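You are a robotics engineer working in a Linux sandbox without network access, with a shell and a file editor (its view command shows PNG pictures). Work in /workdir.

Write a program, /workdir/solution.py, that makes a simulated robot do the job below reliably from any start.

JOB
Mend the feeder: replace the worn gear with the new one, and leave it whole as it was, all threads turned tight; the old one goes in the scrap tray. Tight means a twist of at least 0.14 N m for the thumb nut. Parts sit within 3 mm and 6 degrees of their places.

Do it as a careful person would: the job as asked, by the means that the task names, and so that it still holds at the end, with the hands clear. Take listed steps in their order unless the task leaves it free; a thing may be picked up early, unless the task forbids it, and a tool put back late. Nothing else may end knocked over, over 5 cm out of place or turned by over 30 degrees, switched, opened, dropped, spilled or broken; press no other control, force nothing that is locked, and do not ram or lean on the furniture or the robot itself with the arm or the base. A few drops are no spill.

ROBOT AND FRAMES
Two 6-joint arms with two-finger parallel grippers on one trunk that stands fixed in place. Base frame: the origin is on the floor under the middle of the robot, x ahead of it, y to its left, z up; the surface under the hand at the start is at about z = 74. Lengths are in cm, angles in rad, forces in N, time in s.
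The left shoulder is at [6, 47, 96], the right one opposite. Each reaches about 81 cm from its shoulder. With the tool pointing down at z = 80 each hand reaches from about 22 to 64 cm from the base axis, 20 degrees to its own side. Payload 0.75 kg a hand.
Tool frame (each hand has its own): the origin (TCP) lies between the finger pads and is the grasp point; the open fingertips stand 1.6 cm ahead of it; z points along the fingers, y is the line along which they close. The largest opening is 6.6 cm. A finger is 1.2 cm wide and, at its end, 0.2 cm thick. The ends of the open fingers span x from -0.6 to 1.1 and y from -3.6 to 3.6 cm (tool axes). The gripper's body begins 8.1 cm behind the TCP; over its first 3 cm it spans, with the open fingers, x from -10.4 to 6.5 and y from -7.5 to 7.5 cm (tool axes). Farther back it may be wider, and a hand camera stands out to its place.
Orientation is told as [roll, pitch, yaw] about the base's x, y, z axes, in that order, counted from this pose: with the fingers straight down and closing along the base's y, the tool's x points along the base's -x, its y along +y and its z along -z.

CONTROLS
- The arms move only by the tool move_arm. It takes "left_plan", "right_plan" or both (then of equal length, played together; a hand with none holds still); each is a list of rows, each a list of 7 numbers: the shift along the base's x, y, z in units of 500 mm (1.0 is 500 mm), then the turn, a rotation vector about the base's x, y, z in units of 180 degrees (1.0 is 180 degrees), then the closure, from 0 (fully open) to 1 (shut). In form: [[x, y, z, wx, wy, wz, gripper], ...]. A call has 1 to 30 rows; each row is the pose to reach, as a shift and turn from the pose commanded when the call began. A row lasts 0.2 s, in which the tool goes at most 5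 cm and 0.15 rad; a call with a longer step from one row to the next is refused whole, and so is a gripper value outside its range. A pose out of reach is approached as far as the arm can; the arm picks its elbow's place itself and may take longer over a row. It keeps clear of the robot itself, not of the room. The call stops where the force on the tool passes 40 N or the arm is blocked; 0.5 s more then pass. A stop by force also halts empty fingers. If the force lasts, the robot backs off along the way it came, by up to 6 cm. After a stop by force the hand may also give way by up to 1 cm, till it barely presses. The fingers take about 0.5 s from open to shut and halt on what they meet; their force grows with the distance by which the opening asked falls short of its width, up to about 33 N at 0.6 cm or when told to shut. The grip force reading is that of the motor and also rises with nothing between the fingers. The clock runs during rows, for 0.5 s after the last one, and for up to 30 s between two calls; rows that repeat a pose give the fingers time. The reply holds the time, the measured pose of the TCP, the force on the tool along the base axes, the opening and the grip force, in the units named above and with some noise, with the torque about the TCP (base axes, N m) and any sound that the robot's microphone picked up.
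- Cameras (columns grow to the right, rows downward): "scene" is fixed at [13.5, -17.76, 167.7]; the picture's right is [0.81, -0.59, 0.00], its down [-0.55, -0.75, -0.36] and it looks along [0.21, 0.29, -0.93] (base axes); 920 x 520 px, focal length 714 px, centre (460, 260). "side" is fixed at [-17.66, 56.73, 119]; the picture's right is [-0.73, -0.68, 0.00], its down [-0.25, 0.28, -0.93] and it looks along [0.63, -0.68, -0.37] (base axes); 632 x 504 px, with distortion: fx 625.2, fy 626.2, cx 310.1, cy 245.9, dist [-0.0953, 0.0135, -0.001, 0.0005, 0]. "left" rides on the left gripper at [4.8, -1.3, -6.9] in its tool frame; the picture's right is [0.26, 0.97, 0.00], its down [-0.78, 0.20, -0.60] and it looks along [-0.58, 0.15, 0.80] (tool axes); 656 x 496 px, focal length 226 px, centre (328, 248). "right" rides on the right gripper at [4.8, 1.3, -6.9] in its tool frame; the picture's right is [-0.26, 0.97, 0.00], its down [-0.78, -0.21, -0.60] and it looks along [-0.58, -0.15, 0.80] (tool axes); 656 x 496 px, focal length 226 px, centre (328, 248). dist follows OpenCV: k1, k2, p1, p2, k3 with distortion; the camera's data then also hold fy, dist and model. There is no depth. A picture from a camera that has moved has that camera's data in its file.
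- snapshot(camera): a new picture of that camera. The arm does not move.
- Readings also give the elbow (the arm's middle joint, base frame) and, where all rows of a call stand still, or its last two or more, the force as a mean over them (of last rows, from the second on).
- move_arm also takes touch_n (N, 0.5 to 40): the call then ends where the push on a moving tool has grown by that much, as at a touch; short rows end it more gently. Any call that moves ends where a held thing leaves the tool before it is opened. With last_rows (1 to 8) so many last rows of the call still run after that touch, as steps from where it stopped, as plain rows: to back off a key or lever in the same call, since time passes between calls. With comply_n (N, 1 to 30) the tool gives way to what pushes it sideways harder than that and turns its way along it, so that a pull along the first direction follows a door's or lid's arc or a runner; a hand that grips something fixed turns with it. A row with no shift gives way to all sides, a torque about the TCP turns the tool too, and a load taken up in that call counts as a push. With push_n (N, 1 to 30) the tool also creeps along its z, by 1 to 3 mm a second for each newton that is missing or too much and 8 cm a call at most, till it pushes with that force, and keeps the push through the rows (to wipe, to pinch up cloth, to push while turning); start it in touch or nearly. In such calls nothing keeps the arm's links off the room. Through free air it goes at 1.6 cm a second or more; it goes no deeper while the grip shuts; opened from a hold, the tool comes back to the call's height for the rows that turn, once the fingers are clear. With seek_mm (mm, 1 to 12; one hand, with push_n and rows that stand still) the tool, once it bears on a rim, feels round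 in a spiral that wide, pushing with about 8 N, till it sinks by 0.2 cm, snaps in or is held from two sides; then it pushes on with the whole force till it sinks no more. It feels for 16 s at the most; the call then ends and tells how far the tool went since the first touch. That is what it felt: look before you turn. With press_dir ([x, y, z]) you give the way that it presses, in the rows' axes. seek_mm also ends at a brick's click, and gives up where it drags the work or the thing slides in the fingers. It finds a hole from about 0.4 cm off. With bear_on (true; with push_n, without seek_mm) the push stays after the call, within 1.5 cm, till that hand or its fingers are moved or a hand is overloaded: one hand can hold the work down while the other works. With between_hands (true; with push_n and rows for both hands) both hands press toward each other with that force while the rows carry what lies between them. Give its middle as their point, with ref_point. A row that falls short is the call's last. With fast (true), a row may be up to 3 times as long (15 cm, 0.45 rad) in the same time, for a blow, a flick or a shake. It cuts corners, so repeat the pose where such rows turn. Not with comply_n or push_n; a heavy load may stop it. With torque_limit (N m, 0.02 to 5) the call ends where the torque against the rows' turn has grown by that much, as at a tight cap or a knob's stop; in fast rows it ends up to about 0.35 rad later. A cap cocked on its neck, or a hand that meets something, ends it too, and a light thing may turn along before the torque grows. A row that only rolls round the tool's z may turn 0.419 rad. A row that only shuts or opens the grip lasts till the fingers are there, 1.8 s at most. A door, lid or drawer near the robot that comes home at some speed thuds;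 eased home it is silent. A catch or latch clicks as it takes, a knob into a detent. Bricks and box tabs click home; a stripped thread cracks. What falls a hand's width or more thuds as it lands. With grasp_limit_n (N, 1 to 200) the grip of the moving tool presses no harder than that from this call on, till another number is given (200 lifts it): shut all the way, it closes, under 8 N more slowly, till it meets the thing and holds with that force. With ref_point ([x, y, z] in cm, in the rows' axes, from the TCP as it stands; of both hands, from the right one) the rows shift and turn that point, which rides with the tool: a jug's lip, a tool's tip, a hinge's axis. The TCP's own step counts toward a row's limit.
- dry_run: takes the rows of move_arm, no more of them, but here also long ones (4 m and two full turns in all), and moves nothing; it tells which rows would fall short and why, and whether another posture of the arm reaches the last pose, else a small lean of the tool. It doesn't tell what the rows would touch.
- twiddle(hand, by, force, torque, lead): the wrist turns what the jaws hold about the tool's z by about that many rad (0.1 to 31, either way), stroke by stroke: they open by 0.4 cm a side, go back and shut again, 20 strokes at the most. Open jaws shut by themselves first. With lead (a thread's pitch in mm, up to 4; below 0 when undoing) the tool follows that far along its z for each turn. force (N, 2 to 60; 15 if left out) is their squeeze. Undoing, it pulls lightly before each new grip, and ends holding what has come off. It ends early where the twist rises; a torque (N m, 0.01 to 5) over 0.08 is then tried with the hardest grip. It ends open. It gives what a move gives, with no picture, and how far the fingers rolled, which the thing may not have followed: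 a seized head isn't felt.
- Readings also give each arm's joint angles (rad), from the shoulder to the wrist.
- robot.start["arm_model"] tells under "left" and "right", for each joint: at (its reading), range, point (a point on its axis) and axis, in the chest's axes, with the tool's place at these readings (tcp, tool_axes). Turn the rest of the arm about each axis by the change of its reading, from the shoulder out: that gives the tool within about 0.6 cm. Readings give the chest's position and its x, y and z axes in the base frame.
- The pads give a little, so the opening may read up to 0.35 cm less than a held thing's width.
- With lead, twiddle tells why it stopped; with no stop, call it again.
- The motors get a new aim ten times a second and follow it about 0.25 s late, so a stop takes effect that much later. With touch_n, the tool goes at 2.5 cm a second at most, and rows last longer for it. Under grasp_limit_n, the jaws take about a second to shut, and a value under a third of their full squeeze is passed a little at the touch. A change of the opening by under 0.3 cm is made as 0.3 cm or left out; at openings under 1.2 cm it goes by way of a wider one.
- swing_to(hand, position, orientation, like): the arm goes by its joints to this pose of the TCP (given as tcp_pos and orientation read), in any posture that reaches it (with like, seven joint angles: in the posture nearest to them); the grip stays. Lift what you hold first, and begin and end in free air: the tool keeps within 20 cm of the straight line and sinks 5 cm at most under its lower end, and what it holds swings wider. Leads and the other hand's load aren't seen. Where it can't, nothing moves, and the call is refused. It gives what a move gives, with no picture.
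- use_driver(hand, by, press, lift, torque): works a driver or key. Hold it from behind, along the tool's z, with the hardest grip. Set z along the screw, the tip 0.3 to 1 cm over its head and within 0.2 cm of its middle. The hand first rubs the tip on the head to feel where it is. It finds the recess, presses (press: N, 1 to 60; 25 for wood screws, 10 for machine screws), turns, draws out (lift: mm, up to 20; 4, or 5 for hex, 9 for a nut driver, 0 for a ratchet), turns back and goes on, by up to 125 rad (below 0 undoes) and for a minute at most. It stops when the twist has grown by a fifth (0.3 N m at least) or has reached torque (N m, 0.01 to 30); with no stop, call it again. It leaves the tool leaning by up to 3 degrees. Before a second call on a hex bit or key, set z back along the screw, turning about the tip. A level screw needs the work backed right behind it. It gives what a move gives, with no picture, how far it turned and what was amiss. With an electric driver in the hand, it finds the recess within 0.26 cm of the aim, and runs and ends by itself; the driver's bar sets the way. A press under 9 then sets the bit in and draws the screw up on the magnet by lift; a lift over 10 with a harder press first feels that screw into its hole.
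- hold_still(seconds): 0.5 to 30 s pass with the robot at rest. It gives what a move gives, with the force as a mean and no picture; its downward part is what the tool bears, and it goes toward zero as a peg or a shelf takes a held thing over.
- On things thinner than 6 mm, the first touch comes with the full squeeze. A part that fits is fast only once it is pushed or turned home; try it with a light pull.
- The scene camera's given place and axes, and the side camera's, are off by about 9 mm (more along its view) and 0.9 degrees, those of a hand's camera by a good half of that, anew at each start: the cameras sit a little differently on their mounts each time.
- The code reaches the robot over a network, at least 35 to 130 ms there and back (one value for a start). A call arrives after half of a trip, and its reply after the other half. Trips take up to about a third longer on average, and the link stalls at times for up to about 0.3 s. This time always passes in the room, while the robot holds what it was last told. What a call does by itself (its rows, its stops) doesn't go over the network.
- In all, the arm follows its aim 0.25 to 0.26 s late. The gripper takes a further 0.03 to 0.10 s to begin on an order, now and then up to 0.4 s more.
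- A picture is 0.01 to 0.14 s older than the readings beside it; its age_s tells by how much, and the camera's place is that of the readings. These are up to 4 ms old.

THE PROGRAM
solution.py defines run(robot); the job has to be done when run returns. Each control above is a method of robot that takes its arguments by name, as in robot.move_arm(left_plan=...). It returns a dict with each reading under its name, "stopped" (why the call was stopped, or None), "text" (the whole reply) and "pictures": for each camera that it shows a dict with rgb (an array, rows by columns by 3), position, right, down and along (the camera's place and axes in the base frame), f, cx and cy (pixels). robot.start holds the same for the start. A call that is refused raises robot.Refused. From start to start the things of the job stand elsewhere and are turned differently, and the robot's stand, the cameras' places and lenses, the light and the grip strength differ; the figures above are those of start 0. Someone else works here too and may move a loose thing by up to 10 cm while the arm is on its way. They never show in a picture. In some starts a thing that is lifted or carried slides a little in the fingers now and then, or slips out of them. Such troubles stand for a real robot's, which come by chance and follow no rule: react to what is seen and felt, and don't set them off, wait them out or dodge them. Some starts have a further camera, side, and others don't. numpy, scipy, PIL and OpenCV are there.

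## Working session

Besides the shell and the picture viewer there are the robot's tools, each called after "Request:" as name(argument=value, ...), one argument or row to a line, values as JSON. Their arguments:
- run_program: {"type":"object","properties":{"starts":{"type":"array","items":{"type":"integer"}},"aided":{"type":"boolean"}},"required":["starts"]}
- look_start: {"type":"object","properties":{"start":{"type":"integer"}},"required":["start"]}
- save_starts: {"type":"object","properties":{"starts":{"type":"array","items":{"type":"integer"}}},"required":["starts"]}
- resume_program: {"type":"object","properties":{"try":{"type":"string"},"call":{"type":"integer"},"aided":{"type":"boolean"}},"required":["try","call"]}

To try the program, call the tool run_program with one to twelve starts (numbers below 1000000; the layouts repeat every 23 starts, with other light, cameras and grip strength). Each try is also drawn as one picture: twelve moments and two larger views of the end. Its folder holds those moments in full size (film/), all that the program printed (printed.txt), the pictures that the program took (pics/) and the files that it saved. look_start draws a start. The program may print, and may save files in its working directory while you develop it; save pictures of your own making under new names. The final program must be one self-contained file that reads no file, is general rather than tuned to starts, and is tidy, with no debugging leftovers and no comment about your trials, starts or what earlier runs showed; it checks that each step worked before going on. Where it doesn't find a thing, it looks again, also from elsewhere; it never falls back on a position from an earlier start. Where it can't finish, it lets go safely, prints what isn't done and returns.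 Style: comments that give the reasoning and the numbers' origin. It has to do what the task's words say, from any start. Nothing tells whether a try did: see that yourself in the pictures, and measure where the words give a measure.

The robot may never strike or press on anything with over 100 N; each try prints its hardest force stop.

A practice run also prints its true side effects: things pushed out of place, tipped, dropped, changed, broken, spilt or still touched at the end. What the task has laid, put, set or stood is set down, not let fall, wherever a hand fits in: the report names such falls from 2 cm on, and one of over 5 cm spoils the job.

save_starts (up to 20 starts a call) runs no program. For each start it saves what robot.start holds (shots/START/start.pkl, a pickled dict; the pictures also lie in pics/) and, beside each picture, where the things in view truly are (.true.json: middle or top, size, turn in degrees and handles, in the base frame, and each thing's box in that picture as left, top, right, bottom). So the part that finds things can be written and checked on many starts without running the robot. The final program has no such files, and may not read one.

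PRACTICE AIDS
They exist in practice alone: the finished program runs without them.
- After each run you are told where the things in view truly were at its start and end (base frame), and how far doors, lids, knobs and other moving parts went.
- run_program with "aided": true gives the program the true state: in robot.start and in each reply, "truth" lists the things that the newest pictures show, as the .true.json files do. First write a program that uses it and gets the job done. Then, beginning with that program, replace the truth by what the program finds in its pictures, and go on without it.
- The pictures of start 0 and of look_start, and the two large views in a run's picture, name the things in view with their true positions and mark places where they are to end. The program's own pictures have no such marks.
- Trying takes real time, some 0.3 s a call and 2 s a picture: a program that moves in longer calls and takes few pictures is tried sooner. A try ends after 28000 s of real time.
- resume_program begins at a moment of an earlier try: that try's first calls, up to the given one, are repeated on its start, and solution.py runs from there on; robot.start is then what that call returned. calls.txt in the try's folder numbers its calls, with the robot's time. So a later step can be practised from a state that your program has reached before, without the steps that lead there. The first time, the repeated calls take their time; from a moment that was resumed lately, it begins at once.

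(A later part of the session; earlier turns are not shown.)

```bash
cd /workdir && sed -n 420,780p src/50_job.py
```

```text
        self.loose[name] = upright([*(place @ middle_of(MODEL[name]))[:2], level], place.yaw)
        self.last_seen[name], self.laid_with[name] = place.p, tool.yaw
        self.spot(hand, self.see(hand), name, 45)

    @staticmethod
    def laying(hand, spot, yaw, lean):
        """The tool's pose with its load on a spot, as upright as a lean of the tool up to this makes it."""
        axis = hand.grip.R[:, 2]
        pitch = np.clip(np.arctan2(axis[0], 1e-3 - axis[2]), -lean, lean)
        R = pointing_down(spot, yaw).R @ turn([0, pitch, 0]) @ hand.grip.R
        return Pose(spot) @ grounded(hand.held, R) @ hand.grip.inv()

    def free_spots(self, name, reachers):
        """Places on the bench for a part, the best first.

        It should have 3.5 cm of room for the fingers, lie within 56 cm of these hands' shoulders so that
        they needn't lean, keep off the bench's rim and the trunk, and be near the feeder but not behind it.
        """
        grid = Bench.GRID[::4, ::4].reshape(-1, 3)
        room = self.bench.room[self.bench.cell(grid)]
        for other, at in self.loose.items():
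            room = np.minimum(room, np.linalg.norm(grid - at.p, axis=1) - radius_of(MODEL[other]))
        for place in self.blocked:
            room = np.minimum(room, np.linalg.norm(grid - place, axis=1) - 2)
        room = room - radius_of(MODEL[name])
        far = np.max([hand.way_to(grid) for hand in reachers], axis=0)
        cost = (8 * np.maximum(3.5 - room, 0) + 1e3 * (room < 0.5) + 4 * np.maximum(far - 56, 0)
                + 2 * np.maximum(7 - self.bench.inland[self.bench.cell(grid)], 0)
                + 10 * np.maximum(TRUNK + 3.5 - grid[:, 0], 0)
                + np.linalg.norm(grid - self.feeder.p, axis=1) + np.maximum(grid[:, 0] - self.feeder.p[0], 0))
        return grid[np.argsort(cost)]

    def lay_aside(self, hand, reachers):
        """Lay the load on bare bench, where these hands can take it again with the tool upright.

        A fallen part was taken with the tool leaning one way and is laid with it leaning the other. So it
        drops onto its foot, or from its head onto its side; for that case there must be room to do this again.
        On a crowded bench less will do, down to a spot that takes a lean of 25 degrees to reach.
        """
        name, twice = hand.held, hand.grip.tilt < 115 * DEG
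        spots = self.free_spots(name, reachers)
        yaws = self.across + np.radians(sorted(range(-150, 181, 30), key=lambda angle: (angle % 90 > 0, abs(angle))))
        places = [*product(yaws, spots[:40]), *product(yaws, spots[40:240:4])]      # the best 40 cm2, then 200 more
        wishes = ((2.0, LEAN, twice, 0), (0.7, LEAN, twice, 0), (0.7, LEAN, False, 3), (0.7, 0.7 * LEAN, False, 9))
        for (margin, lean, again, stretch), (yaw, spot) in product(wishes, places):
            if any(other.way_to(spot) > EASY_REACH + stretch for other in reachers):
                continue
            tools = [self.laying(hand, spot, yaw, lean), self.laying(hand, spot, yaw, 0)]
            if again:
                tools.append(self.laying(hand, spot, yaw + np.pi, 0.75 * lean))
            if all(self.clearance(tool, PARTS[name].opening) > margin and hand.reaches(tool) for tool in tools):
                LOG('lay', name, spot - self.feeder.p, yaw / DEG, 'lean', 180 - tools[0].tilt / DEG, 'tilt', (tools[0] @ hand.grip).tilt / DEG, 'margin', margin, again, 'room', self.bench.room[self.bench.cell(spot)], 'ways', np.array([other.way_to(spot) for other in reachers]))  #dbg
                self.approach(hand, tools[0], 2.5)
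                self.see(hand)
                self.set_down(hand, self.laying(hand, spot, yaw, lean))
                self.laid_for[name] = reachers
                return
        raise Trouble('there is no room on the bench')

    def scrap(self, hand):
        """Stand the worn gear in the tray; in a far tray, 1.5 cm to the near side."""
        def aim(yaws):
            tray = self.loose['tray'].p + UP * FLOOR
            spot = tray + 1.5 * unit((hand.shoulder - tray) * [1, 1, 0]) * (hand.lean_at(tray) > 0)
            return self.stance(hand, [upright(spot, yaw) @ hand.grip.inv() for yaw in yaws], 'worn', self.across)

        tool = aim(self.feeder.yaw + np.arange(24) * np.pi / 12)
        self.approach(hand, tool, 5.0)
        self.spot(hand, self.see(hand), 'tray', 45)
        tool = aim([(tool @ hand.grip).yaw])
        hand.travel(tool.shifted(UP * 2.5))
        self.set_down(hand, tool)

    def off_pin(self, hand):
        """How far the load is seen beside and over the place where it should rest.

        In touch the links give, so the readings are up to 0.4 cm low; such a picture isn't kept in mind.
        """
        name, error, doubt = hand.held, hand.error, hand.doubt
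        hand.doubt = hand.widened([0.1, 0.1, 0.3])
        self.see(hand)
        miss = hand.pose @ hand.point - self.seat(name, PARTS[name].rests).p
        hand.error, hand.doubt = error, doubt
        LOG('put_on', name, 'aside', length(miss[:2]), 'over', miss[2])  #dbg
        return length(miss[:2]), miss[2]

    def put_on(self, hand):
        """Thread the load onto its pin. If it stays on the tip, the hole is felt for; then it is aimed anew."""
        name, part = hand.held, PARTS[hand.held]
        down = 0.27 if name == 'new' else 0.2       # a seated part may look this high; little of the gear shows

        def at(height):
            return self.seat(name, height) @ upright([0, 0, 0], spin) @ hand.grip.inv()

        spin = np.pi * (abs(wrap((self.feeder @ hand.grip.inv()).yaw - self.across)) > np.pi / 2)
        self.approach(hand, at(part.entry), 2.0)
        self.see(hand)
        for wide in (3, 4, 6):
            hand.slide(at(part.entry + 0.9))
            self.see(hand)
            hand.slide(at(part.entry + 0.35))
            hand.settle(at(part.entry + 0.35))
            hand.heard.clear()
            hand.slide(at(part.rests - 0.9), 0.25, 8)
            aside, over = self.off_pin(hand)
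            if aside < 0.45 and over > down:
                hand.feel(wide)
                aside, over = self.off_pin(hand)
            if aside < 0.45 and over <= down:   # beside its pin, a part is 0.8 cm off at the least
                break
            hand.relax()
            hand.rise(part.entry + 1.2 - hand.height, 25)
        else:
            raise Mishap(f'the {part.title} does not go on')
        if name == 'wheel':
            hand.slide(hand.pose.shifted(-0.6 * UP), 0.25, 20, until='snap')
        self.let_go(hand)
        self.snapped = name == 'wheel' and 'snap' in hand.heard
        self.mounted.append(name)
        if self.sits(hand, self.see(hand), name, part.rests) is None:
            raise Mishap(f'the {part.title} has not stayed on')

    def press_wheel(self, hand):
        """Press on the wheel with the shut fingers till it snaps, or bears well over the 25 N that a push fit takes."""
        top = pointing_down(self.seat('wheel').p + UP * (1.6 + TIP), self.across) @ Pose([-PAD, 0, 0])
        self.approach(hand, top, 1.5)
        hand.set_opening(0.2)
        hand.swing(hand.command)
        self.see(hand)
        hand.heard.clear()
        hand.slide(top.shifted(-1.0 * UP), 0.25, 33, until='snap')
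        borne = hand.bearing
        hand.relax()
        hand.travel(top.shifted(UP * 2))
        self.snapped = 'snap' in hand.heard or borne > 33
        if not self.snapped:
            raise Mishap('the feed wheel has not snapped on')

    # ---- the thumb nut

    def nut_height(self):
        return PARTS['nut'].seat[2] + np.clip(PITCH * self.thread / (2 * np.pi), 0, 0.5)

    def grip_nut(self, hand, roll):
        """From just over the nut, roll the wrist to this angle and take the nut on the wrist's axis."""
        hand.roll(roll - hand.rolled)
        tool = self.grasp('nut', self.seat('nut', self.nut_height()).p, hand.pose.yaw, pad=0)
        self.close_on(hand, 'nut', tool)

    def release_nut(self, hand):
        hand.relax()
        hand.set_opening(PARTS['nut'].opening)

    def unscrew(self, hand):
        """Turn the nut back stroke by stroke, till a light pull lifts it. Its 0.5 cm of thread take about seven."""
        self.reach_for(hand, 'nut', self.grasp('nut', self.seat('nut').p, self.across, pad=0))
        for _ in range(16):
            self.grip_nut(hand, -STROKE)
            start = hand.rolled
            hand.roll(STROKE - start)
            self.thread += hand.rolled - start
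            STATE(hand, f'undone {self.thread:.1f}')  #dbg
            place = self.seat('nut', self.nut_height())
            held = hand.pose.inv() @ place
            if hand.rise(0.7, limit=10):
                self.hold(hand, 'nut', hand.pose @ held)
                return
            self.release_nut(hand)
        raise Trouble('the thumb nut does not come off')

    def turn_nut(self, hand, angle):
        """Turn the gripped nut clockwise, and tell the twist beyond the wrist's friction.

        That friction is the usual reading, as the nut runs freely nearly all the way.
        """
        hand.roll(-angle)
        self.thread -= angle
        self.twists.append(hand.twist)
        LOG(f'  screw #{_J["n"]} {self.thread:.2f} tw {hand.twist:.2f} over {hand.twist - np.median(self.twists[:30]):.2f} w {hand.width} B {hand.bearing:.1f} z {hand.height:.2f}')  #dbg
        return hand.twist - np.median(self.twists[:30])

    def stroke_down(self, hand):
        """One stroke; True if it ended early on the nut's twist. Once the nut bears, that grows by 0.7 N m per rad.

        Over 0.07 N m is more than the readings' scatter, and the steps are then short. Pads that slip
        would walk off the nut after a radian, so 0.7 rad under such a twist end the stroke too.
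        """
        self.grip_nut(hand, STROKE)
        hand.slide(hand.pose.shifted(-0.6 * UP), 0.1, 5)    # the thread only takes under a light push
        over, hard = [0.0] * 7, False
        while hand.rolled > 0.1 - STROKE and not hard:
            # The last stroke of undoing may have been idle, so the seat can come that much earlier.
            angle = 0.1 if max(over[-3:]) > 0.07 else 0.25 if self.thread < 2 * STROKE + 1 else 1.0
            over.append(self.turn_nut(hand, min(angle, hand.rolled + STROKE)))
            hard = np.median(over[-3:]) >= TIGHT or over[-7] > 0.07 and np.mean(over[-7:]) > 0.07
        self.release_nut(hand)
        return hard

    def screw_down(self, hand):
        """Run the nut down till it is hard to turn, see that it is down, and try its twist with a fresh grip."""
        tool = self.grasp('nut', self.seat('nut', self.nut_height()).p, self.across, pad=0)
        self.reach_for(hand, 'nut', tool)
        if not any(self.stroke_down(hand) for _ in range(12)):
            raise Mishap('the thumb nut does not get tight')
        hand.rise(1.5)
        hand.roll(hand.sign * hand.angles_for(tool)[5] - hand.rolled)
        gap = self.sits(hand, self.see(hand), 'nut', None)
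        if gap is None or gap > 0.15:
            raise Mishap('the thumb nut is hard to turn, but not down')
        self.grip_nut(hand, hand.rolled)
        # The pads may slide for 0.3 rad, over half a lobe of the nut, before the twist builds up.
        self.tight = any(self.turn_nut(hand, 0.05) >= ASKED + 0.03 for _ in range(7))
        LOG('PROBE', self.twists[-1] - np.median(self.twists[:30]))  #dbg
        self.release_nut(hand)
        hand.rise(1.5)
        if not self.tight:
            raise Mishap('the twist on the thumb nut reads too low with a fresh grip')

    # ---- the steps

    def choose_worker(self):
        """The hand nearer to the feeder does the work there.

        The scene camera may be 3 cm off, and from 59 cm on each one more leans the tool by 3 degrees.
        So a close call at full stretch is left to the hands' own cameras.
        """
        def way(hand):
            return max(hand.way_to(self.seat(name).p) for name in ('nut', 'wheel'))

        first, second = sorted(self.hands, key=way)
        self.use(first)
        if way(first) > max(EASY_REACH, way(second) - 3):
            self.use(second)
        self.worker = min((hand for hand in self.hands if hand.calibrated), key=way)
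        LOG('WORKER', self.worker.side, [(hand.side, round(way(hand), 1), hand.calibrated) for hand in self.hands])  #dbg

    def choose(self, place, first, lean):
        """The hand for a place: `first`, unless it would lean more than this and the other is better off."""
        second = self.hands[first is self.hands[0]]
        return first if first.lean_at(place) <= max(lean, second.lean_at(place) + 3 * DEG) else second

    def recover(self):
        """After a mishap, get the hand clear. A part that was on the feeder or in the hand may now be on its pin."""
        name, hand = self.upset, self.active
        if hand and hand.held:
            hand.relax()
            hand.rise(1.5, 30)
        elif hand:
            place, was_up = hand.pose.p, name not in self.last_seen
            if hand.closure == 1:
                hand.set_opening(PARTS[name].opening)
            hand.rise(1.0)
            hand.travel(hand.pose.shifted(UP * max(0, CARRY - hand.height)))
            hand.swing(hand.command)
            on_pin = was_up and hand is self.worker and length((place - self.seat(name).p)[:2]) < 5
            if on_pin:
                hand.set_opening(PARTS[name].opening)
                hand.travel(self.grasp(name, self.seat(name, CARRY).p, self.across))
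                on_pin = self.sits(hand, self.see(hand), name, PARTS[name].seat[2]) is not None
            self.forget(name)
            if on_pin:
                self.mounted.append(name)
            else:
                self.last_seen.setdefault(name, place)
        self.upset = None

    def move(self, name, goal):
        """Bring a part to the 'bench', the 'tray' or the 'feeder'. What one hand can't reach, the other hands on."""
        giver = self.choose(self.loose['tray'].p, self.worker, 12 * DEG) if goal == 'tray' else self.worker
        if name in self.mounted:
            taker = self.worker
        else:
            taker = giver if giver in self.laid_for.get(name, ()) else self.choose(self.loose[name].p, giver, 6 * DEG)
        self.use(taker)
        (self.take_off if name in self.mounted else self.pick_up)(taker, name)
        if not taker.held:
            return
        askew = taker.holds_fallen or goal == 'feeder' and taker.grip.tilt < np.pi - ASKEW
        if taker is not giver:
            self.lay_aside(taker, self.hands)
        elif goal == 'bench' or askew:
            self.lay_aside(giver, [giver])
        else:
            (self.scrap if goal == 'tray' else self.put_on)(giver)

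    def fasten(self, name):
        self.use(self.worker)
        (self.screw_down if name == 'nut' else self.press_wheel)(self.worker)

    def scrapped(self):
        both = 'tray' in self.loose and 'worn' in self.loose
        return both and np.abs(self.loose['tray'].inv() @ self.loose['worn'].p)[:2].max() < 4.6

    def to_do(self):
        """What is not done yet, in its order, as (words, thing, step)."""
        held = {hand.held: hand for hand in self.hands if hand.held}
        steps = [('get clear of', self.upset, self.recover)] if self.upset else []
        steps += [('lay down', name, partial(self.lay_aside, hand, [hand])) for name, hand in held.items()]
        steps += [('find', name, partial(self.seek, name)) for name in ('tray', 'cover', 'wheel', 'new', 'worn', 'nut')
                  if name not in [*self.mounted, *self.loose, *held]]
        stripping = 'worn' in self.mounted
        if stripping:
            steps += [('take off', name, partial(self.move, name, 'bench')) for name in self.mounted[:0:-1]]
        if not self.scrapped():
            steps.append(('scrap', 'worn', partial(self.move, 'worn', 'tray')))
        for name in ('new', 'cover', 'nut', 'wheel'):
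            if stripping or name not in self.mounted:
                steps.append(('put on', name, partial(self.move, name, 'feeder')))
            if name in ('nut', 'wheel') and not (self.tight if name == 'nut' else self.snapped):
                steps.append(('fasten', name, partial(self.fasten, name)))
        return steps

    def run(self):
        for hand in self.hands:
            hand.swing(hand.angles_for(self.parked(hand)))
        self.find_feeder()
        for name in ('tray', 'new'):
            self.sight(name, self.first_view, self.bodies())
        self.choose_worker()
        tries = Counter()
        while self.to_do() or self.missing(self.survey()):      # that last look also clears the hands
            words, name, step = self.to_do()[0]
            tries[words, name] += 1
            if tries[words, name] > 16:
                raise Trouble(f'all tries to {words} the {title(name)} have failed')
            try:
                LOG('MOVE', words, name, f'#{_J.get("n")}')  #dbg
                step()
            except (Mishap, self.robot.Refused) as mishap:
                print(f'Trying again: {mishap}.')
                LOG('MISHAP', mishap, f'#{_J.get("n")}')  #dbg
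                self.upset = name
        LOG('DONE', f'#{_J.get("n")}')  #dbg

    def withdraw(self):
        """End with empty hands, clear of the work. A load that can't be laid anywhere is lowered till it is borne."""
        hand = self.active
        if hand and hand.held:
            hand.slide(hand.pose.shifted(-UP * (hand.height + 1)))
            self.let_go(hand)
        elif hand:
            hand.rise(1.0)
        self.use(None)


def run(robot):
    job = Job(robot)
    try:
        job.run()
    except (Trouble, Mishap, robot.Refused) as trouble:
        print(f'Not finished: {trouble}.')
        print('Not done:', '; '.join(f'{words} the {title(name)}' for words, name, _ in job.to_do()))
        LOG('FAILED', trouble)  #dbg
        with suppress(Mishap, robot.Refused):
            job.withdraw()
```

```bash
cd /workdir && cat src/10_geometry.py src/20_models.py src/35_bench.py
```

```text
"""Mend the feeder: exchange its worn gear for the new one, and put the worn one in the scrap tray.

The feed wheel (a push fit), the thumb nut and the cover come off in that order and are laid on
the bench. The worn gear goes in the tray, the new one on the shaft, and the rest back on in reverse.

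Things are found by fitting the outlines of simple solids to pictures: the scene camera's for the
layout, a hand's for each grasp and each pin. The arms' readings are some millimetres and degrees
off, so each hand also learns its errors from the feeder and from its own fingers in these pictures.

`Job.to_do` derives the next step from what is known to be where. Each step checks its own result;
after a mishap the part is sought afresh, and the work goes on from whatever state is found.
Lengths are in cm, angles in rad, forces in N.
"""
import copy
import re
from collections import Counter, namedtuple
from contextlib import suppress
from functools import partial
from itertools import product
from operator import attrgetter, itemgetter

import cv2
import numpy as np
from scipy.ndimage import distance_transform_edt
from scipy.spatial import ConvexHull
from scipy.spatial.transform import Rotation

DEG = np.pi / 180
UP = np.array([0.0, 0.0, 1.0])


# ---------------------------------------------------------------- geometry

def turn(vector):
    return Rotation.from_rotvec(np.array(vector, float)).as_matrix()


def length(vector):
    return float(np.linalg.norm(vector))


def unit(vector):
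    return np.asarray(vector, float) / max(length(vector), 1e-9)


def beyond(vector, band):
    """What is left of a vector when it is shortened by `band`."""
    return unit(vector) * max(length(vector) - band, 0)


def wrap(angle, period=2 * np.pi):
    return (angle + period / 2) % period - period / 2


def turn_onto(a, b):
    """The least rotation that takes direction a to direction b."""
    axis = np.cross(a, b) + [0, 1e-8, 0]
    return turn(unit(axis) * np.arctan2(length(axis), np.dot(a, b)))


class Pose:
    """A rigid placement. A twist is (shift, rotation vector about the pose's own origin)."""

    def __init__(self, p=(0, 0, 0), R=np.eye(3)):
        self.p, self.R = np.array(p, float), np.array(R, float)

    def __matmul__(self, other):
        if isinstance(other, Pose):
            return Pose(self.R @ other.p + self.p, self.R @ other.R)
        return np.asarray(other, float) @ self.R.T + self.p

    def inv(self):
        return Pose(-self.R.T @ self.p, self.R.T)

    def plus(self, twist):
        return Pose(self.p + twist[:3], turn(twist[3:]) @ self.R)

    def minus(self, other):
        return np.r_[self.p - other.p, Rotation.from_matrix(self.R @ other.R.T).as_rotvec()]

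    def shifted(self, shift):
        return Pose(self.p + shift, self.R)

    def turned(self, R, point):
        """Rotated by R about a point that is given in the pose's own frame."""
        return Pose(self @ point - R @ self.R @ point, R @ self.R)

    @property
    def yaw(self):
        return np.arctan2(-self.R[0, 1], self.R[1, 1])

    @property
    def tilt(self):
        return np.arccos(np.clip(self.R[2, 2], -1, 1))


def angle_between(a, b):
    return np.arccos(np.clip(unit(a) @ unit(b), -1, 1))


def upright(p, yaw=0.0):
    return Pose(p, turn(UP * yaw))


def turns(span, step):
    return [upright([0, 0, 0], angle * DEG) for angle in range(0, span, step)]


TOOL_DOWN = np.diag([-1.0, 1.0, -1.0])     # the pose from which orientations are counted


def pointing_down(p, yaw=0.0):
    return Pose(p, turn(UP * yaw) @ TOOL_DOWN)


class Solid:
    """A convex piece of one stuff. Only outlines of pieces that are `sharp` are fitted."""

    def __init__(self, stuff, points, sharp=True):
        self.stuff, self.points, self.sharp = stuff, np.array(points, float), sharp
        faces = ConvexHull(self.points).equations
        self.faces = faces[np.unique(faces.round(4), axis=0, return_index=True)[1]]

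    def entry(self, origin, rays):
        """How far along each ray the piece is met; inf where it is missed."""
        slope = rays @ self.faces[:, :3].T
        slope[slope == 0] = 1e-12
        t = -(self.faces[:, :3] @ origin + self.faces[:, 3]) / slope
        near = np.where(slope < 0, t, -np.inf).max(1)
        far = np.where(slope > 0, t, np.inf).min(1)
        return np.where((near < far) & (near > 0), near, np.inf)

    def gap(self, points):
        """How far the nearest of these points is from the piece, at least."""
        return (points @ self.faces[:, :3].T + self.faces[:, 3]).max(1).min()


class Ring:
    """A rim that shows within an outline, on a face that looks up (1) or down (-1). It may have twelve lobes."""

    def __init__(self, radius, z, y=0.0, lobes=0.0, looks=1):
        self.centre, self.radius, self.lobes, self.looks = np.array([0.0, y, z]), radius, lobes, looks

    def points(self, count, lobed):
        a = np.linspace(0, 2 * np.pi, count, endpoint=False)
        radii = self.radius + lobed * self.lobes * np.cos(12 * a)
        return self.centre + radii[:, None] * np.c_[np.cos(a), np.sin(a), 0 * a]


def box(x, y, z, chamfer=0.0):
    """Corners of a box; x, y, z are ranges, or half sizes where they are single numbers."""
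    spans = [(-s, s) if np.isscalar(s) else s for s in (x, y, z)]
    points = []
    for ends in np.ndindex(2, 2, 2):
        corner = np.array([span[end] for span, end in zip(spans, ends)], float)
        inward = chamfer * (1 - 2 * np.array(ends))
        points += [corner + inward * (1 - axis) for axis in np.eye(3)] if chamfer else [corner]
    return points


def lathe(profile, x=0.0, y=0.0, sides=24):
    """Corners of a round piece with a profile of (radius, z); the facets straddle the circle."""
    a = np.arange(sides) * 2 * np.pi / sides
    grow = 1 + (np.pi / sides) ** 2 / 3
    return np.concatenate([np.c_[x + grow * r * np.cos(a), y + grow * r * np.sin(a), np.full(sides, z)]
                           for r, z in profile])


# ---------------------------------------------------------------- the things
# Sizes are in cm, measured in close pictures. Each body has its origin in the middle of its foot.
# The feeder's origin is on its shaft; the stud for the nut is on its -y side.

BENCH = 74.0
FLOOR = 0.4     # of the tray and of the dish, over the bench
POST = 3.3      # from the shaft to the two posts that bear the cover
TIP = 1.6       # the fingertips stand this far ahead of the TCP

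FRAME = [Solid('blue', box(3.2, 3.2, (0, 2.1), 0.27)),
         Solid('blue', box(1.17, 5.41, (0, 0.41))),
         Solid('motor', box(2.0, 2.0, (2.1, 4.4), 0.2), sharp=False),
         Solid('red', box(2.285, 4.185, (4.4, 4.99), 0.125)),
         Solid('red', lathe([(0.56, 5), (0.56, 7.19)], y=POST, sides=16)),
         Solid('red', lathe([(0.56, 5), (0.56, 7.19)], y=-POST, sides=16)),
         Solid('lever', box((-4.49, 1.5), (2.06, 2.64), (5.15, 5.5))),
         Solid('idler', lathe([(0.65, 5.2), (0.65, 6.3)], y=1.9, sides=12), sharp=False),
         Solid('tube', box((1.2, 3.6), (0.7, 1.5), (5.0, 5.9)), sharp=False),
         Solid('steel', lathe([(0.25, 5.0), (0.25, 9.15), (0.1, 9.45)], sides=12), sharp=False),
         Solid('steel', lathe([(0.24, 7.2), (0.24, 8.77), (0.1, 8.97)], y=-POST, sides=12), sharp=False),
         Solid('steel', lathe([(0.24, 7.2), (0.24, 7.7), (0.1, 7.9)], y=POST, sides=12), sharp=False)]

MODEL = dict(
    wheel=[Solid('white', lathe([(1.55, 0), (1.55, 0.9)])),
           Solid('white', lathe([(1.46, 0.9), (1.46, 1.42), (1.28, 1.6)])), Ring(1.46, 1.42),
           Ring(1.53, 0, lobes=0.07, looks=-1)] + 3 * [Ring(0.29, 0, looks=-1)],    # the bore tells most
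    nut=[Solid('metal', lathe([(0.65, 0), (0.65, 0.42)])),
         Solid('metal', lathe([(1.06, 0.42), (1.06, 1.4)])), Ring(0.345, 1.4), Ring(1.015, 1.4, lobes=0.05),
         Ring(0.345, 0, looks=-1), Ring(0.63, 0, looks=-1), Ring(1.015, 0.42, lobes=0.05, looks=-1)],
    cover=[Solid('yellow', box(1.7, 4.2, (0, 0.8)))] + [Ring(0.295, 0.8, y) for y in (-POST, 0, POST)],
    worn=[Solid('iron', lathe([(1.015, 0), (1.015, 0.88)])), Solid('iron', lathe([(0.795, 0.88), (0.795, 1.98)]))],
    new=[Solid('brass', lathe([(1.0, 0.05), (1.0, 0.88)])),
         Solid('brass', lathe([(0.795, 0.88), (0.795, 1.95), (0.765, 2.0)])), Ring(0.344, 2.0), Ring(0.765, 2.0),
         Ring(0.344, 0, looks=-1)],
    tray=[Solid('red', box(5, 5, (0, FLOOR)))]
    + [Solid('red', box((4.6, 5), 5, (0, 2.2)) @ turn(UP * k * np.pi / 2)) for k in range(4)])

# seat: where the part's foot belongs on the feeder. entry: the tip of the pin that it goes on.
# rests: the height at which it lies when merely put on. tips: the fingertips' height over its foot.
# width: what the fingers read on it. opening: room for them round it, short of the feeder's pieces.
Part = namedtuple('Part', 'title seat entry rests tips width opening')
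PARTS = dict(wheel=Part('feed wheel', (0, 0, 8.4), 9.45, 8.5, 0.3, 3.07, 4.4),
             nut=Part('thumb nut', (0, -POST, 8.0), 8.97, 8.5, 0.5, 2.05, 3.2),
             cover=Part('cover', (0, 0, 7.2), 9.45, 7.2, 0.15, 3.32, 4.8),
             worn=Part('worn gear', (0, 0, 5.0), 9.45, 5.0, 1.3, 1.48, 2.6),
             new=Part('new gear', (0, 0, 5.0), 9.45, 5.0, 1.3, 1.48, 2.8))


def solids(model):
    return [piece for piece in model if isinstance(piece, Solid)]


def middle_of(model):
    return np.mean([piece.points.mean(0) for piece in solids(model)], axis=0)


def radius_of(model):
    return np.linalg.norm(model[0].points[:, :2], axis=1).max()


# The tilts, in degrees, at which a fallen part can rest. A gear lies on its teeth or sinks 13 degrees onto its hub;
# the nut can also lean on the rims of its boss and its knob.
FALLEN = dict(wheel=(90, 180), nut=(46, 90, 180), worn=(96, 180), new=(96, 180))


# Log brightness of the round parts against the bench's, in scene pictures, with 0.15 or so to spare.
SHADES = dict(wheel=(0.05, np.inf), nut=(-0.7, np.inf), worn=(-np.inf, -0.35), new=(-0.9, np.inf))


def lowest(name, pose):
    return min((pose @ piece.points)[:, 2].min() for piece in solids(MODEL[name]))


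def grounded(name, R):
    """A part in this attitude that touches the ground, with its middle over the origin."""
    return Pose(-R @ middle_of(MODEL[name]) * [1, 1, 0] - UP * lowest(name, Pose(R=R)), R)


def resting(name, tilt, heading):
    return grounded(name, turn(UP * heading) @ turn([0, tilt, 0]))


def fingers(opening):
    """Both fingers in the tool frame: the wedge at each tip, and the bulge behind it."""
    h, pieces = opening / 2, []
    for side in (1, -1):
        tip = [(x, h + y, TIP) for x in (-0.164, 0.825) for y in (0.002, 0.169)]
        back = [(-1.068, h + 0.245, -1), (1.52, h + 0.169, -1), (1.349, h + 1.303, -1), (-1.068, h + 1.303, -1)]
        rest = back + [(x, h + y, -5) for x in (-2.5, 2.4) for y in (0.3, 3.6)] + [(1.8, h + 3.0, -2.6)]
        pieces += [Solid('finger', np.array(tip + back) * [1, side, 1]),
                   Solid('finger', np.array(rest) * [1, side, 1], sharp=False)]
    return pieces


def gripper_points(opening):
    """Points on what may strike things: the fingers' backs, the camera, and the gripper body's face."""
    points = [(x, y, -8.1) for x in np.linspace(-10.4, 6.5, 12) for y in np.linspace(-7.5, 7.5, 11)]
    points += [(x, y, -5.4) for x in (3, 5, 7) for y in np.linspace(-3.3, 3.3, 5)]
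    for back in np.linspace(0, 7, 11):
        y = opening / 2 + np.interp(back, [0, 2.6, 4.2, 6.6], [0.17, 1.3, 3.0, 3.6])
        points += [(0.3 + x * (0.5 + 0.3 * back), side * y, TIP - back) for x in (-1, 0, 1) for side in (-1, 1)]
    return np.array(points)


class Bench:
    """The bench top as one view shows it, laid out in square cells.

    `bare` is where the bench's own colour shows. `top` also takes in whatever is narrower than
    16 cm, so the things of the job lie within it, and the leaflet with its drawings does not.
    """

    CELL = 0.25
    GRID = np.stack(np.meshgrid(np.arange(10, 80, CELL), np.arange(-50, 50, CELL), [BENCH], indexing='ij'), -1)[:, :, 0]

    def __init__(self, view):
        pixels = view.project(self.GRID).astype(np.float32)
        flat = cv2.remap(view.smooth, pixels[..., 0], pixels[..., 1], cv2.INTER_LINEAR)
        # The hands' common working area is mostly bare. The bench's tint varies by 0.015 across it,
        # and is 0.04 or more from that of grey and white things.
        working = (np.abs(self.GRID[..., :2] - [40, 5]) < [10, 20]).all(-1) & view.inside(pixels)
        self.colour = np.median(tint(flat[working]), axis=0)
        bare = (np.abs(tint(flat) - self.colour) < [0.03, 0.025, 0.45]).all(-1).astype(np.uint8)
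        pieces = cv2.connectedComponents(cv2.morphologyEx(bare, cv2.MORPH_OPEN, self.disc(1)))[1]
        self.bare = pieces == np.bincount(pieces[working])[1:].argmax() + 1
        rim = len(self.disc(16))
        top = cv2.morphologyEx(np.pad(self.bare, rim).astype(np.uint8), cv2.MORPH_CLOSE, self.disc(16))
        self.top = top[rim:-rim, rim:-rim] > 0
        self.room, self.inland, self.outside = (distance_transform_edt(np.pad(mask, 1))[1:-1, 1:-1] * self.CELL
                                                for mask in (self.bare, self.top, ~self.top))

    def disc(self, diameter):
        return cv2.getStructuringElement(cv2.MORPH_ELLIPSE, (int(diameter / self.CELL) | 1,) * 2)

    def cell(self, points):
        index = np.round((np.asarray(points)[..., :2] - self.GRID[0, 0, :2]) / self.CELL).astype(int)
        return tuple(np.clip(index, 0, np.array(self.top.shape) - 1).T)

    def gap(self, points):
        """How far points keep from what borders the top. That is taken to rise at 50 degrees, as the leaflet does."""
        out = self.outside[self.cell(points)] - self.inland[self.cell(points)]
        return ((points[:, 2] - BENCH) * np.cos(50 * DEG) - out * np.sin(50 * DEG)).min()
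```

```bash
cd /workdir && cat src/30_vision.py; cat src/00_dbg.py; cat dev/brief.py; ls runs | tail -8
```

```text
# ---------------------------------------------------------------- pictures

def ramp(value, zero, one):
    return np.clip((value - zero) / (one - zero), 0, 1)


def tint(rgb):
    """Blueness, greenness and log brightness: shade changes only the last."""
    r, g, b = np.moveaxis(rgb, -1, 0)
    total = r + g + b + 1
    return np.stack([(b - r) / total, (2 * g - r - b) / total, np.log(total)], -1)


class View:
    """A picture, and where its camera is believed to be (axes: right, down, along).

    `slopes` are its colour gradients; `colours` tell from 0 to 1 how much a pixel looks like each
    stuff that has a colour of its own. Each ramp spans the gap between that stuff's colour ratios and
    those of the bench and the other stuffs. Grey and white things are known by their edges alone.
    """

    def __init__(self, picture):
        self.rgb = np.asarray(picture['rgb'], np.float32)
        self.f, self.centre = picture['f'], np.array([picture['cx'], picture['cy']]) - 0.5
        axes = np.array([picture['right'], picture['down'], picture['along']], float).T
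        self.pose = Pose(picture['position'], Rotation.from_matrix(axes).as_matrix())
        self.size = np.array(self.rgb.shape[1::-1])
        self.smooth = cv2.GaussianBlur(self.rgb, (0, 0), 1.0)
        self.slopes = [cv2.Sobel(self.smooth, -1, *way, ksize=1, scale=0.5) for way in ((1, 0), (0, 1))]
        r, g, b = np.moveaxis(self.smooth, -1, 0)
        total = r + g + b + 20
        self.colours = dict(
            yellow=ramp((g - b) / total, 0.03, 0.10) * ramp(g / (r + 1), 0.55, 0.68),
            red=ramp((r - g) / total, 0.08, 0.20) * ramp(g / (r + 1), 0.66, 0.52),
            blue=ramp((b - r) / total, 0.17, 0.28),
            brass=ramp((r - b) / total, 0.05, 0.14) * ramp(g / (r + 1), 0.45, 0.58),
            finger=ramp(self.smooth.max(-1), 85, 50))

    def project(self, points):
        q = self.pose.inv() @ points
        return self.centre + self.f * q[..., :2] / np.maximum(q[..., 2:], 0.5)

    def rays(self, pixels):
        xy = (np.asarray(pixels) - self.centre) / self.f
        return np.concatenate([xy, np.ones_like(xy[..., :1])], -1) @ self.pose.R.T

    def onto_level(self, point, z):
        """Where the line of sight through a point has this height."""
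        ray = point - self.pose.p
        return self.pose.p + ray * (z - self.pose.p[2]) / min(ray[2], -1e-3)

    def inside(self, pixels, margin=5):
        return ((pixels > margin) & (pixels < self.size - 1 - margin)).all(-1)

    def covered(self, bodies):
        """The pixels that these bodies take up, and two more all round."""
        mask = np.zeros(self.rgb.shape[:2], np.uint8)
        for model, pose in bodies:
            for piece in solids(model):
                if piece.points[:, 2].max() > FLOOR or piece.stuff == 'finger':
                    corners = self.project(pose @ piece.points).round().astype(np.int32)
                    cv2.fillConvexPoly(mask, cv2.convexHull(corners), 1)
        return cv2.dilate(mask, np.ones((5, 5))) > 0

    def without(self, bodies):
        """The same view, with the edges and colours of these bodies wiped out."""
        return self.only(~self.covered(bodies))

    def changed_since(self, earlier):
        """The same view with only what has changed. Grain makes up to 7 levels, the arms' shadows some more."""
        gain = np.median(self.smooth / (earlier.smooth + 1), axis=(0, 1))
        changed = np.linalg.norm(self.smooth - gain * earlier.smooth, axis=2) > 25
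        patches = cv2.erode(changed.astype(np.uint8), np.ones((3, 3)))      # thinner ones are edges that have crept
        return self.only(cv2.dilate(patches, np.ones((7, 7))) > 0)

    def only(self, keep):
        view = copy.copy(self)
        view.slopes = [slope * keep[..., None] for slope in self.slopes]
        view.colours = {stuff: colour * keep for stuff, colour in self.colours.items()}
        return view


class Outline:
    """The points of a body's outline that a view shows, with their normals in the picture.

    The outline of a convex piece is the hull of its projected corners. A point counts where
    the piece is the nearest thing just inside the line and other stuff lies just outside it.
    `others` are (model, pose) of whatever may hide the body or stand behind it. A `fine` outline
    has its points 3 px apart, not 5; from close by it shows the nut's lobes, and leaves out its
    flank, which is a mirror.
    """

    def __init__(self, view, model, pose, others=(), fine=True):
        own = solids(model)
        scene = [(piece, pose) for piece in own] + [(piece, at) for other, at in others for piece in solids(other)]
        stuffs = np.array([piece.stuff for piece, _ in scene] + ['air'])
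        scale = view.f / length(pose.p - view.pose.p)
        facing = unit(pose.inv() @ view.pose.p)[2]
        step, close = 3.0 if fine else 5.0, fine and scale > 13 and abs(facing) > 0.5
        found = [self.of_solid(view, piece, pose, step, k) for k, piece in enumerate(own)
                 if piece.sharp and not (close and piece.stuff == 'metal')]
        found += [self.of_ring(view, piece, pose, max(10, int(2 * np.pi * piece.radius * scale / step)), close)
                  for piece in model
                  if isinstance(piece, Ring) and piece.radius * scale > 3 and piece.looks * facing > 0.2]
        owner, points, normals = (np.concatenate(column) for column in zip(*found))
        pixels = view.project(pose @ points)
        rays = view.rays(np.concatenate([pixels + s * normals for s in (-1.6, -0.3, 0.3, 1.6)]))
        depth = np.array([piece.entry(at.inv() @ view.pose.p, rays @ at.R) for piece, at in scene])
        nearest = depth.min(0).reshape(4, -1)
        first = np.where(np.isfinite(nearest), depth.argmin(0).reshape(4, -1), -1)
        edge = ((stuffs[first[0]] == stuffs[owner]) & (first[1] == owner) & (stuffs[first[2]] == stuffs[first[3]])
                & (stuffs[first[2]] != stuffs[owner]) & (stuffs[first[2]] != 'finger'))
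        own_depth = (view.pose.inv() @ (pose @ points))[:, 2]
        ring = (owner < 0) & (first[1] < len(own)) & (nearest.min(0) > own_depth - 0.25)
        keep = np.where(owner < 0, ring, edge) & view.inside(pixels)
        self.points, self.pixels, self.normals = points[keep], pixels[keep], normals[keep]
        self.stuff = np.where(owner < 0, 'ring', stuffs[owner])[keep]

    @staticmethod
    def of_solid(view, solid, pose, step, index):
        corners = view.project(pose @ solid.points)
        a = cv2.convexHull(corners.astype(np.float32), returnPoints=False)[:, 0]
        b = np.roll(a, -1)
        sides = corners[b] - corners[a]
        lengths = np.linalg.norm(sides, axis=1) + 1e-9
        ends = np.r_[0, np.cumsum(lengths)]
        along = np.arange(step / 2, ends[-1], np.clip(step, ends[-1] / 400, ends[-1] / 16))
        k = np.searchsorted(ends, along, side='right') - 1
        share = ((along - ends[k]) / lengths[k])[:, None]
        normals = sides[k][:, ::-1] * [1, -1] / lengths[k, None]
        normals *= np.sign(((corners[a[k]] - corners.mean(0)) * normals).sum(1))[:, None]
        points = solid.points[a[k]] * (1 - share) + solid.points[b[k]] * share
        return np.full(len(k), index), points, normals

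    @staticmethod
    def of_ring(view, ring, pose, count, lobed):
        points = ring.points(4 * count, lobed)
        pixels = view.project(pose @ points)
        tangents = np.roll(pixels, -1, 0) - np.roll(pixels, 1, 0)
        normals = tangents[:, ::-1] * [1, -1] / (np.linalg.norm(tangents, axis=1, keepdims=True) + 1e-9)
        normals *= np.sign(((pixels - pixels.mean(0)) * normals).sum(1))[:, None]
        return np.full(count, -1), points[::4], normals[::4]

    def edges(self, view, reach):
        """The colour step nearest to each point along its normal: offset (px), and whether there is one."""
        s = np.arange(-reach - 1.5, reach + 1.51, 0.5)
        profile = 0
        for aside in (-1, 0, 1):
            at = self.pixels + aside * self.normals[:, ::-1] * [1, -1]
            at = (at[:, None] + s[:, None] * self.normals[:, None]).astype(np.float32)
            profile = profile + cv2.remap(view.rgb, at[..., 0], at[..., 1], cv2.INTER_CUBIC,
                                          borderMode=cv2.BORDER_REPLICATE) / 3
        step, s = np.linalg.norm(profile[:, 3:] - profile[:, :-3], axis=2), s[:-3] + 0.75
        peak = (step[:, 1:-1] >= step[:, :-2]) & (step[:, 1:-1] > step[:, 2:]) & (step[:, 1:-1] > 12)
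        merit = peak * np.minimum(step[:, 1:-1], 60) * np.exp(-0.5 * (s[1:-1] / reach) ** 2)
        i, j = np.arange(len(step)), merit.argmax(1) + 1
        before, here, after = step[i, j - 1], step[i, j], step[i, j + 1]
        return s[j] + 0.25 * (before - after) / np.minimum(before - 2 * here + after, -1e-3), peak.any(1)

    def match(self, view, reach, outward=0.0, strict=0.0):
        """How well the outline fits at each shift of up to `reach` px: colour steps across it, and the stuff's
        own colour inside but not outside. Edges of 14 levels a pixel count in full; if `strict`, those that
        cross the outline count against it, so that a busy surface scores no more than a plain one."""
        def around(image, pixel):
            return cv2.getRectSubPix(image, (2 * reach + 1,) * 2, tuple(pixel))

        def strength(slopes, way):
            slope = cv2.addWeighted(slopes[0], way[0], slopes[1], way[1], 0)
            return np.sqrt(np.einsum('ijk,ijk->ij', slope, slope)) / 14

        score = np.zeros((2 * reach + 1,) * 2)
        for pixel, normal, stuff in zip(self.pixels + outward * self.normals, self.normals, self.stuff):
            slopes = [around(slope, pixel) for slope in view.slopes]
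            step = strength(slopes, normal)
            if strict:
                along = strength(slopes, normal[::-1] * [1, -1])
                step = (step - strict * along) / np.maximum(np.hypot(step, along), 1)
            step = np.minimum(step, 1)
            if stuff in view.colours:
                colour = view.colours[stuff]
                step = 0.4 * step + 0.6 * (around(colour, pixel - 2.2 * normal) - around(colour, pixel + 2.2 * normal))
            score += step
        return score / max(len(self.pixels), 8)


def search(view, model, poses, others, reach, strict=0.0):
    """The best of these poses when each may slide across the view by `reach` px, and its score."""
    best = (-1.0, poses[0])
    for pose in poses:
        score = Outline(view, model, pose, others, fine=False).match(view, reach, strict=strict)
        v, u = np.unravel_index(score.argmax(), score.shape)
        if score[v, u] > best[0]:
            middle = pose @ middle_of(model)
            ray = view.rays(view.project(middle) + [u - reach, v - reach])
            swing = Pose(R=turn_onto(middle - view.pose.p, ray))
            best = (score[v, u], Pose(view.pose.p) @ swing @ Pose(-view.pose.p) @ pose)
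    return best[1], best[0]


class Fit:
    """A body's pose, drawn onto the edges in a view by robust least squares.

    `expected` and `spread` (a twist's standard deviations, or their covariance) hold what the
    picture leaves open. `share` is the part of the outline that found an edge within a pixel,
    `weight` what the picture tells about the twist (an inverse covariance).
    """

    def __init__(self, view, model, start, expected, spread, others=(), reaches=(4, 3, 2, 1.5)):
        spread = np.asarray(spread, float)
        prior = np.linalg.inv(spread if spread.ndim == 2 else np.diag(spread ** 2))
        self.pose, self.share, self.count, self.weight = start, 0.0, 0, np.zeros((6, 6))
        for reach in reaches:
            outline = Outline(view, model, self.pose, others)
            if len(outline.points) < 8:
                self.share = 0.0
                return
            offsets, there = outline.edges(view, reach)
            edges = outline.pixels + offsets[:, None] * outline.normals

            def misses(pose):
                return ((view.project(pose @ outline.points) - edges) * outline.normals).sum(1)

            for _ in range(4):
                miss = misses(self.pose)
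                slope = np.array([misses(self.pose.plus(e)) - miss for e in 1e-4 * np.eye(6)]).T / 1e-4
                # Neighbouring points err alike, so each counts as good to one pixel only.
                weights = there / (1 + (miss / (0.4 * reach)) ** 2)
                self.weight = slope.T @ (weights[:, None] * slope)
                pull = slope.T @ (weights * miss) + prior @ self.pose.minus(expected)
                self.pose = self.pose.plus(-np.linalg.solve(self.weight + prior, pull))
            good = there & (np.abs(misses(self.pose)) < 1.0)
            self.share, self.count = good.mean(), int(good.sum())


THERE = 1.0     # the merit of a part that is there is 1.1 or more; bare bench, dish or feeder give up to 0.95


def fit_part(view, name, starts, expected, spread, others):
    """The best fit of a part from these starts. Lobes are tried at three turns within their pitch.

    Its `merit`, 2 at best, adds to the share how clearly the edges run along the outline.
    """
    lobed = name == 'nut' or name == 'wheel' and expected.tilt > 1
    spins = [upright([0, 0, 0], angle * DEG) for angle in ((0, -10, 10) if lobed else (0,))]
    fit = max((Fit(view, MODEL[name], start @ spin, expected @ spin, spread, others)
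               for start in starts for spin in spins), key=attrgetter('share'))
    outline = Outline(view, MODEL[name], fit.pose, others)
    fit.merit, fit.size = fit.share + outline.match(view, 0, strict=1).max(), len(outline.points)
    return fit


def make_out(view, name, expected, others, reach):
    """How a loose thing lies, near its expected place: its pose, and the merit of that.

    Of the ways in which it can lie, the one wins that is farthest beyond chance, which a short
    outline is less easily. In a near tie it is taken to lie as expected. A leaning nut must win
    clearly: an upright one's face looks like that of one that leans as far to the view's other side.
    """
    model, middle, tries = MODEL[name], middle_of(MODEL[name]), []
    ground = Pose([*(expected @ middle)[:2], lowest(name, expected)])
    for tilt in (0, *FALLEN.get(name, ())):
        lying = 0 < tilt < 180
        spins = range(0, 360, 20) if lying else (0,) if name in FALLEN else range(-12, 13, 6)
        rests = [ground @ resting(name, tilt * DEG, expected.yaw + spin * DEG) for spin in spins]
        found = [(*search(view, model, [rest], others, reach, strict=1), rest) for rest in rests]
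        for start, _, rest in sorted(found, key=itemgetter(1))[-4:]:
            rest = rest.shifted((start @ middle - rest @ middle) * [1, 1, 0])
            fit = fit_part(view, name, [start], rest, [2, 2, 0.1] + [0.1 if lying else 0.01] * 2 + [0.2], others)
            heading = np.arctan2(*fit.pose.R[1::-1, 2]) if lying else expected.yaw if name in FALLEN else fit.pose.yaw
            rest = resting(name, tilt * DEG, heading)
            bias = 0.5 if abs(tilt * DEG - expected.tilt) < 0.3 else -1.5 if 0 < tilt < 90 else 0
            evidence = np.sqrt(fit.size) * (fit.merit - 0.9) + bias
            tries.append((evidence, rest.shifted(fit.pose @ middle - rest @ middle), fit.merit))
            LOG('   way', name, tilt, heading / DEG, 0, fit.share, fit.size, fit.merit - fit.share, 0, 0, fit.pose @ middle, fit.pose.tilt / DEG)  #dbg
    return max(tries, key=itemgetter(0))[1:]


def scan(view, bench, model, rests, others):
    """Every place on the bench where a body may be lying in one of these poses, as (merit, pose).

    The bench is gone over in tiles small enough for the outline to stay alike. The merit is the
    outline's match, less half the match 5 px farther out, which is high only amid clutter.
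    """
    wiped, middle, found = view.without(others), middle_of(model), []
    step = max(int((view.pose.p[2] - BENCH) / 8 / Bench.CELL), 1)
    for tile in Bench.GRID[::step, ::step][bench.outside[::step, ::step] < 0.7 * step * Bench.CELL]:
        if not view.inside(view.project(tile)):
            continue
        reach = int(0.6 * step * Bench.CELL * view.f / length(tile - view.pose.p)) + 2
        pose, score = search(wiped, model, [Pose(tile) @ rest for rest in rests], (), reach)
        rest = min(rests, key=lambda rest: length(pose.minus(rest)[3:]))
        pose = rest.shifted(view.onto_level(pose @ middle, BENCH + (rest @ middle)[2]) - rest @ middle)
        if score > 0.4 and bench.top[bench.cell(pose.p)]:
            pose = Fit(view, model, pose, pose, [1, 1, 0.02, 0.005, 0.005, 0.2], others).pose
            outline = Outline(view, model, pose, others)
            merit = outline.match(wiped, 1).max() - 0.5 * max(outline.match(wiped, 0, outward=5).max(), 0)
            found.append((merit, pose))
    return found
import pickle as _pk, numpy as _np
_np.set_printoptions(precision=2, suppress=True, linewidth=200)
_LOGF = open('log.txt', 'w') if __name__ != '__main__' and not globals().get('OFFLINE') else None
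def LOG(*a):
    s = ' '.join(f'{x:.2f}' if isinstance(x, (float, _np.floating)) else str(x) for x in a)
    if _LOGF: _LOGF.write(s + '\n'); _LOGF.flush()
    else: print(s)
_N = [0]; _J = {}
NAMES = dict(wheel='feed wheel', nut='thumb nut', cover='feeder cover', worn='worn gear', new='new gear', tray='scrap tray')
def TRUE(rep, name):
    for t in rep.get('truth', []):
        if t['name'] == name: return t
def KEEP(tag, view, hand=None, **kw):
    _N[0] += 1; job = _J['job']
    d = dict(jpg=cv2.imencode('.png', view.rgb.astype('u1'))[1], f=view.f, centre=view.centre, cam=(view.pose.p, view.pose.R), truth=_J.get('truth'))
    if getattr(job, 'feeder', None) is not None:
        d.update(F=(job.feeder.p, job.feeder.R), on=list(job.mounted), loose={k: (v.p, v.R) for k, v in job.loose.items()})
    if hand is not None:
        d.update(side=hand.side, tool=(hand.pose.p, hand.pose.R), width=hand.width, held=hand.held, q=hand.q, error=hand.error,
                 grip=None if hand.grip is None else (hand.grip.p, hand.grip.R))
    for k, v in kw.items(): d[k] = (v.p, v.R) if hasattr(v, 'R') else v
    _pk.dump(d, open(f'k{_N[0]:03d}_{tag}.pkl', 'wb'))
    LOG(f'PIC k{_N[0]:03d}_{tag}')
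def TRUTH(name, pose):
    t = TRUE(dict(truth=_J.get('truth') or []), NAMES[name]); job = _J['job']
    if t and 'centre' in t and 'F0' in _J:
        h = dict(wheel=.8, nut=.69, cover=.4, worn=.99, new=.99)[name]
        c = _np.array(t['centre']) - _J['F0']
        LOG('      TRUE', name, c - [0, 0, h], 'est-true', pose @ [0, 0, h] - job.feeder.p - c, 'yaw', t['yaw'], 'tilt', t['tilt'], 'est tilt', pose.tilt / DEG)
class SPY:
    def __init__(self, robot):
        self.robot, self.start, self.Refused, self.n = robot, robot.start, robot.Refused, 0
        t = TRUE(robot.start, 'feed wheel')
        if t: _J['F0'] = _np.array([round(t['centre'][0]), round(t['centre'][1]), 74.0])
    def __getattr__(self, name):
        def call(**kw):
            r = getattr(self.robot, name)(**kw); self.n += 1; _J['n'] = self.n
            if name == 'snapshot': _J['truth'] = r.get('truth')
            return r
        return call
def NOTE(hand, reply):
    x = [l for l in reply['text'].split('\n') if l.strip() and not l.startswith(('left', 'right', 'chest', 'time', 'stops so far'))]
    if x or reply['stopped']: LOG('NOTE', _J.get('n'), hand.side, reply['stopped'], x)
def STATE(hand, tag, goal=None):
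    P = hand.pose @ hand.grip if hand.held else hand.pose @ Pose([0, 0, TIP], TOOL_DOWN)
    LOG(tag, f"#{_J.get('n')}", 'p', P.p - _J['job'].feeder.p, 'off', '' if goal is None else (P.p - goal @ hand.point)[:2], 'lean', (P.R[:2, 2] / DEG).round(1), f'B {hand.bearing:.1f}', 'F', hand.force[:2].round().astype(int),
        'tw', hand.twist, 'w', hand.width, 'q2', hand.q[2], 'lead', ((hand.command - hand.q) * 1000).round().astype(int))
def FAULT(name):
    return _J.get('fault', {}).get(name, _np.zeros(3))
def CALLER(hand):
    import sys
    f = sys._getframe(2)
    return f"{f.f_locals.get('name') or hand.held or ''}_{f.f_code.co_name}"
"""brief.py NNN: verdict per start from the logs' last truth"""
import sys, glob, pickle, re, numpy as np
for r in sorted(glob.glob(f'/workdir/runs/{sys.argv[1]}_start*'), key=lambda s: int(s.split('start')[1])):
    log = open(r + '/log.txt').read()
    end = re.findall(r'^(?:DONE|FAILED).*', log, re.M)
    puts = ' '.join(f'{n}:{a}/{o}' for n, a, o in re.findall(r'^put_on (\w+) aside (\S+) over (\S+)', log, re.M))
    print('==', r.split('/')[-1], int(r.split('start')[1]) % 23, end, puts, re.findall(r'^PROBE (\S+)', log, re.M))
    for l in re.findall(r'^(?:MISHAP|NOTE).*', log, re.M):
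        if not re.search(r"None \['heard: (pop|snap)'\]|since the first touch", l): print('     ', l[:170])
047_start2049
047_start2052
047_start2055
047_start2056
048_start2055
049_start2055
050_start2055
051_start2049
```

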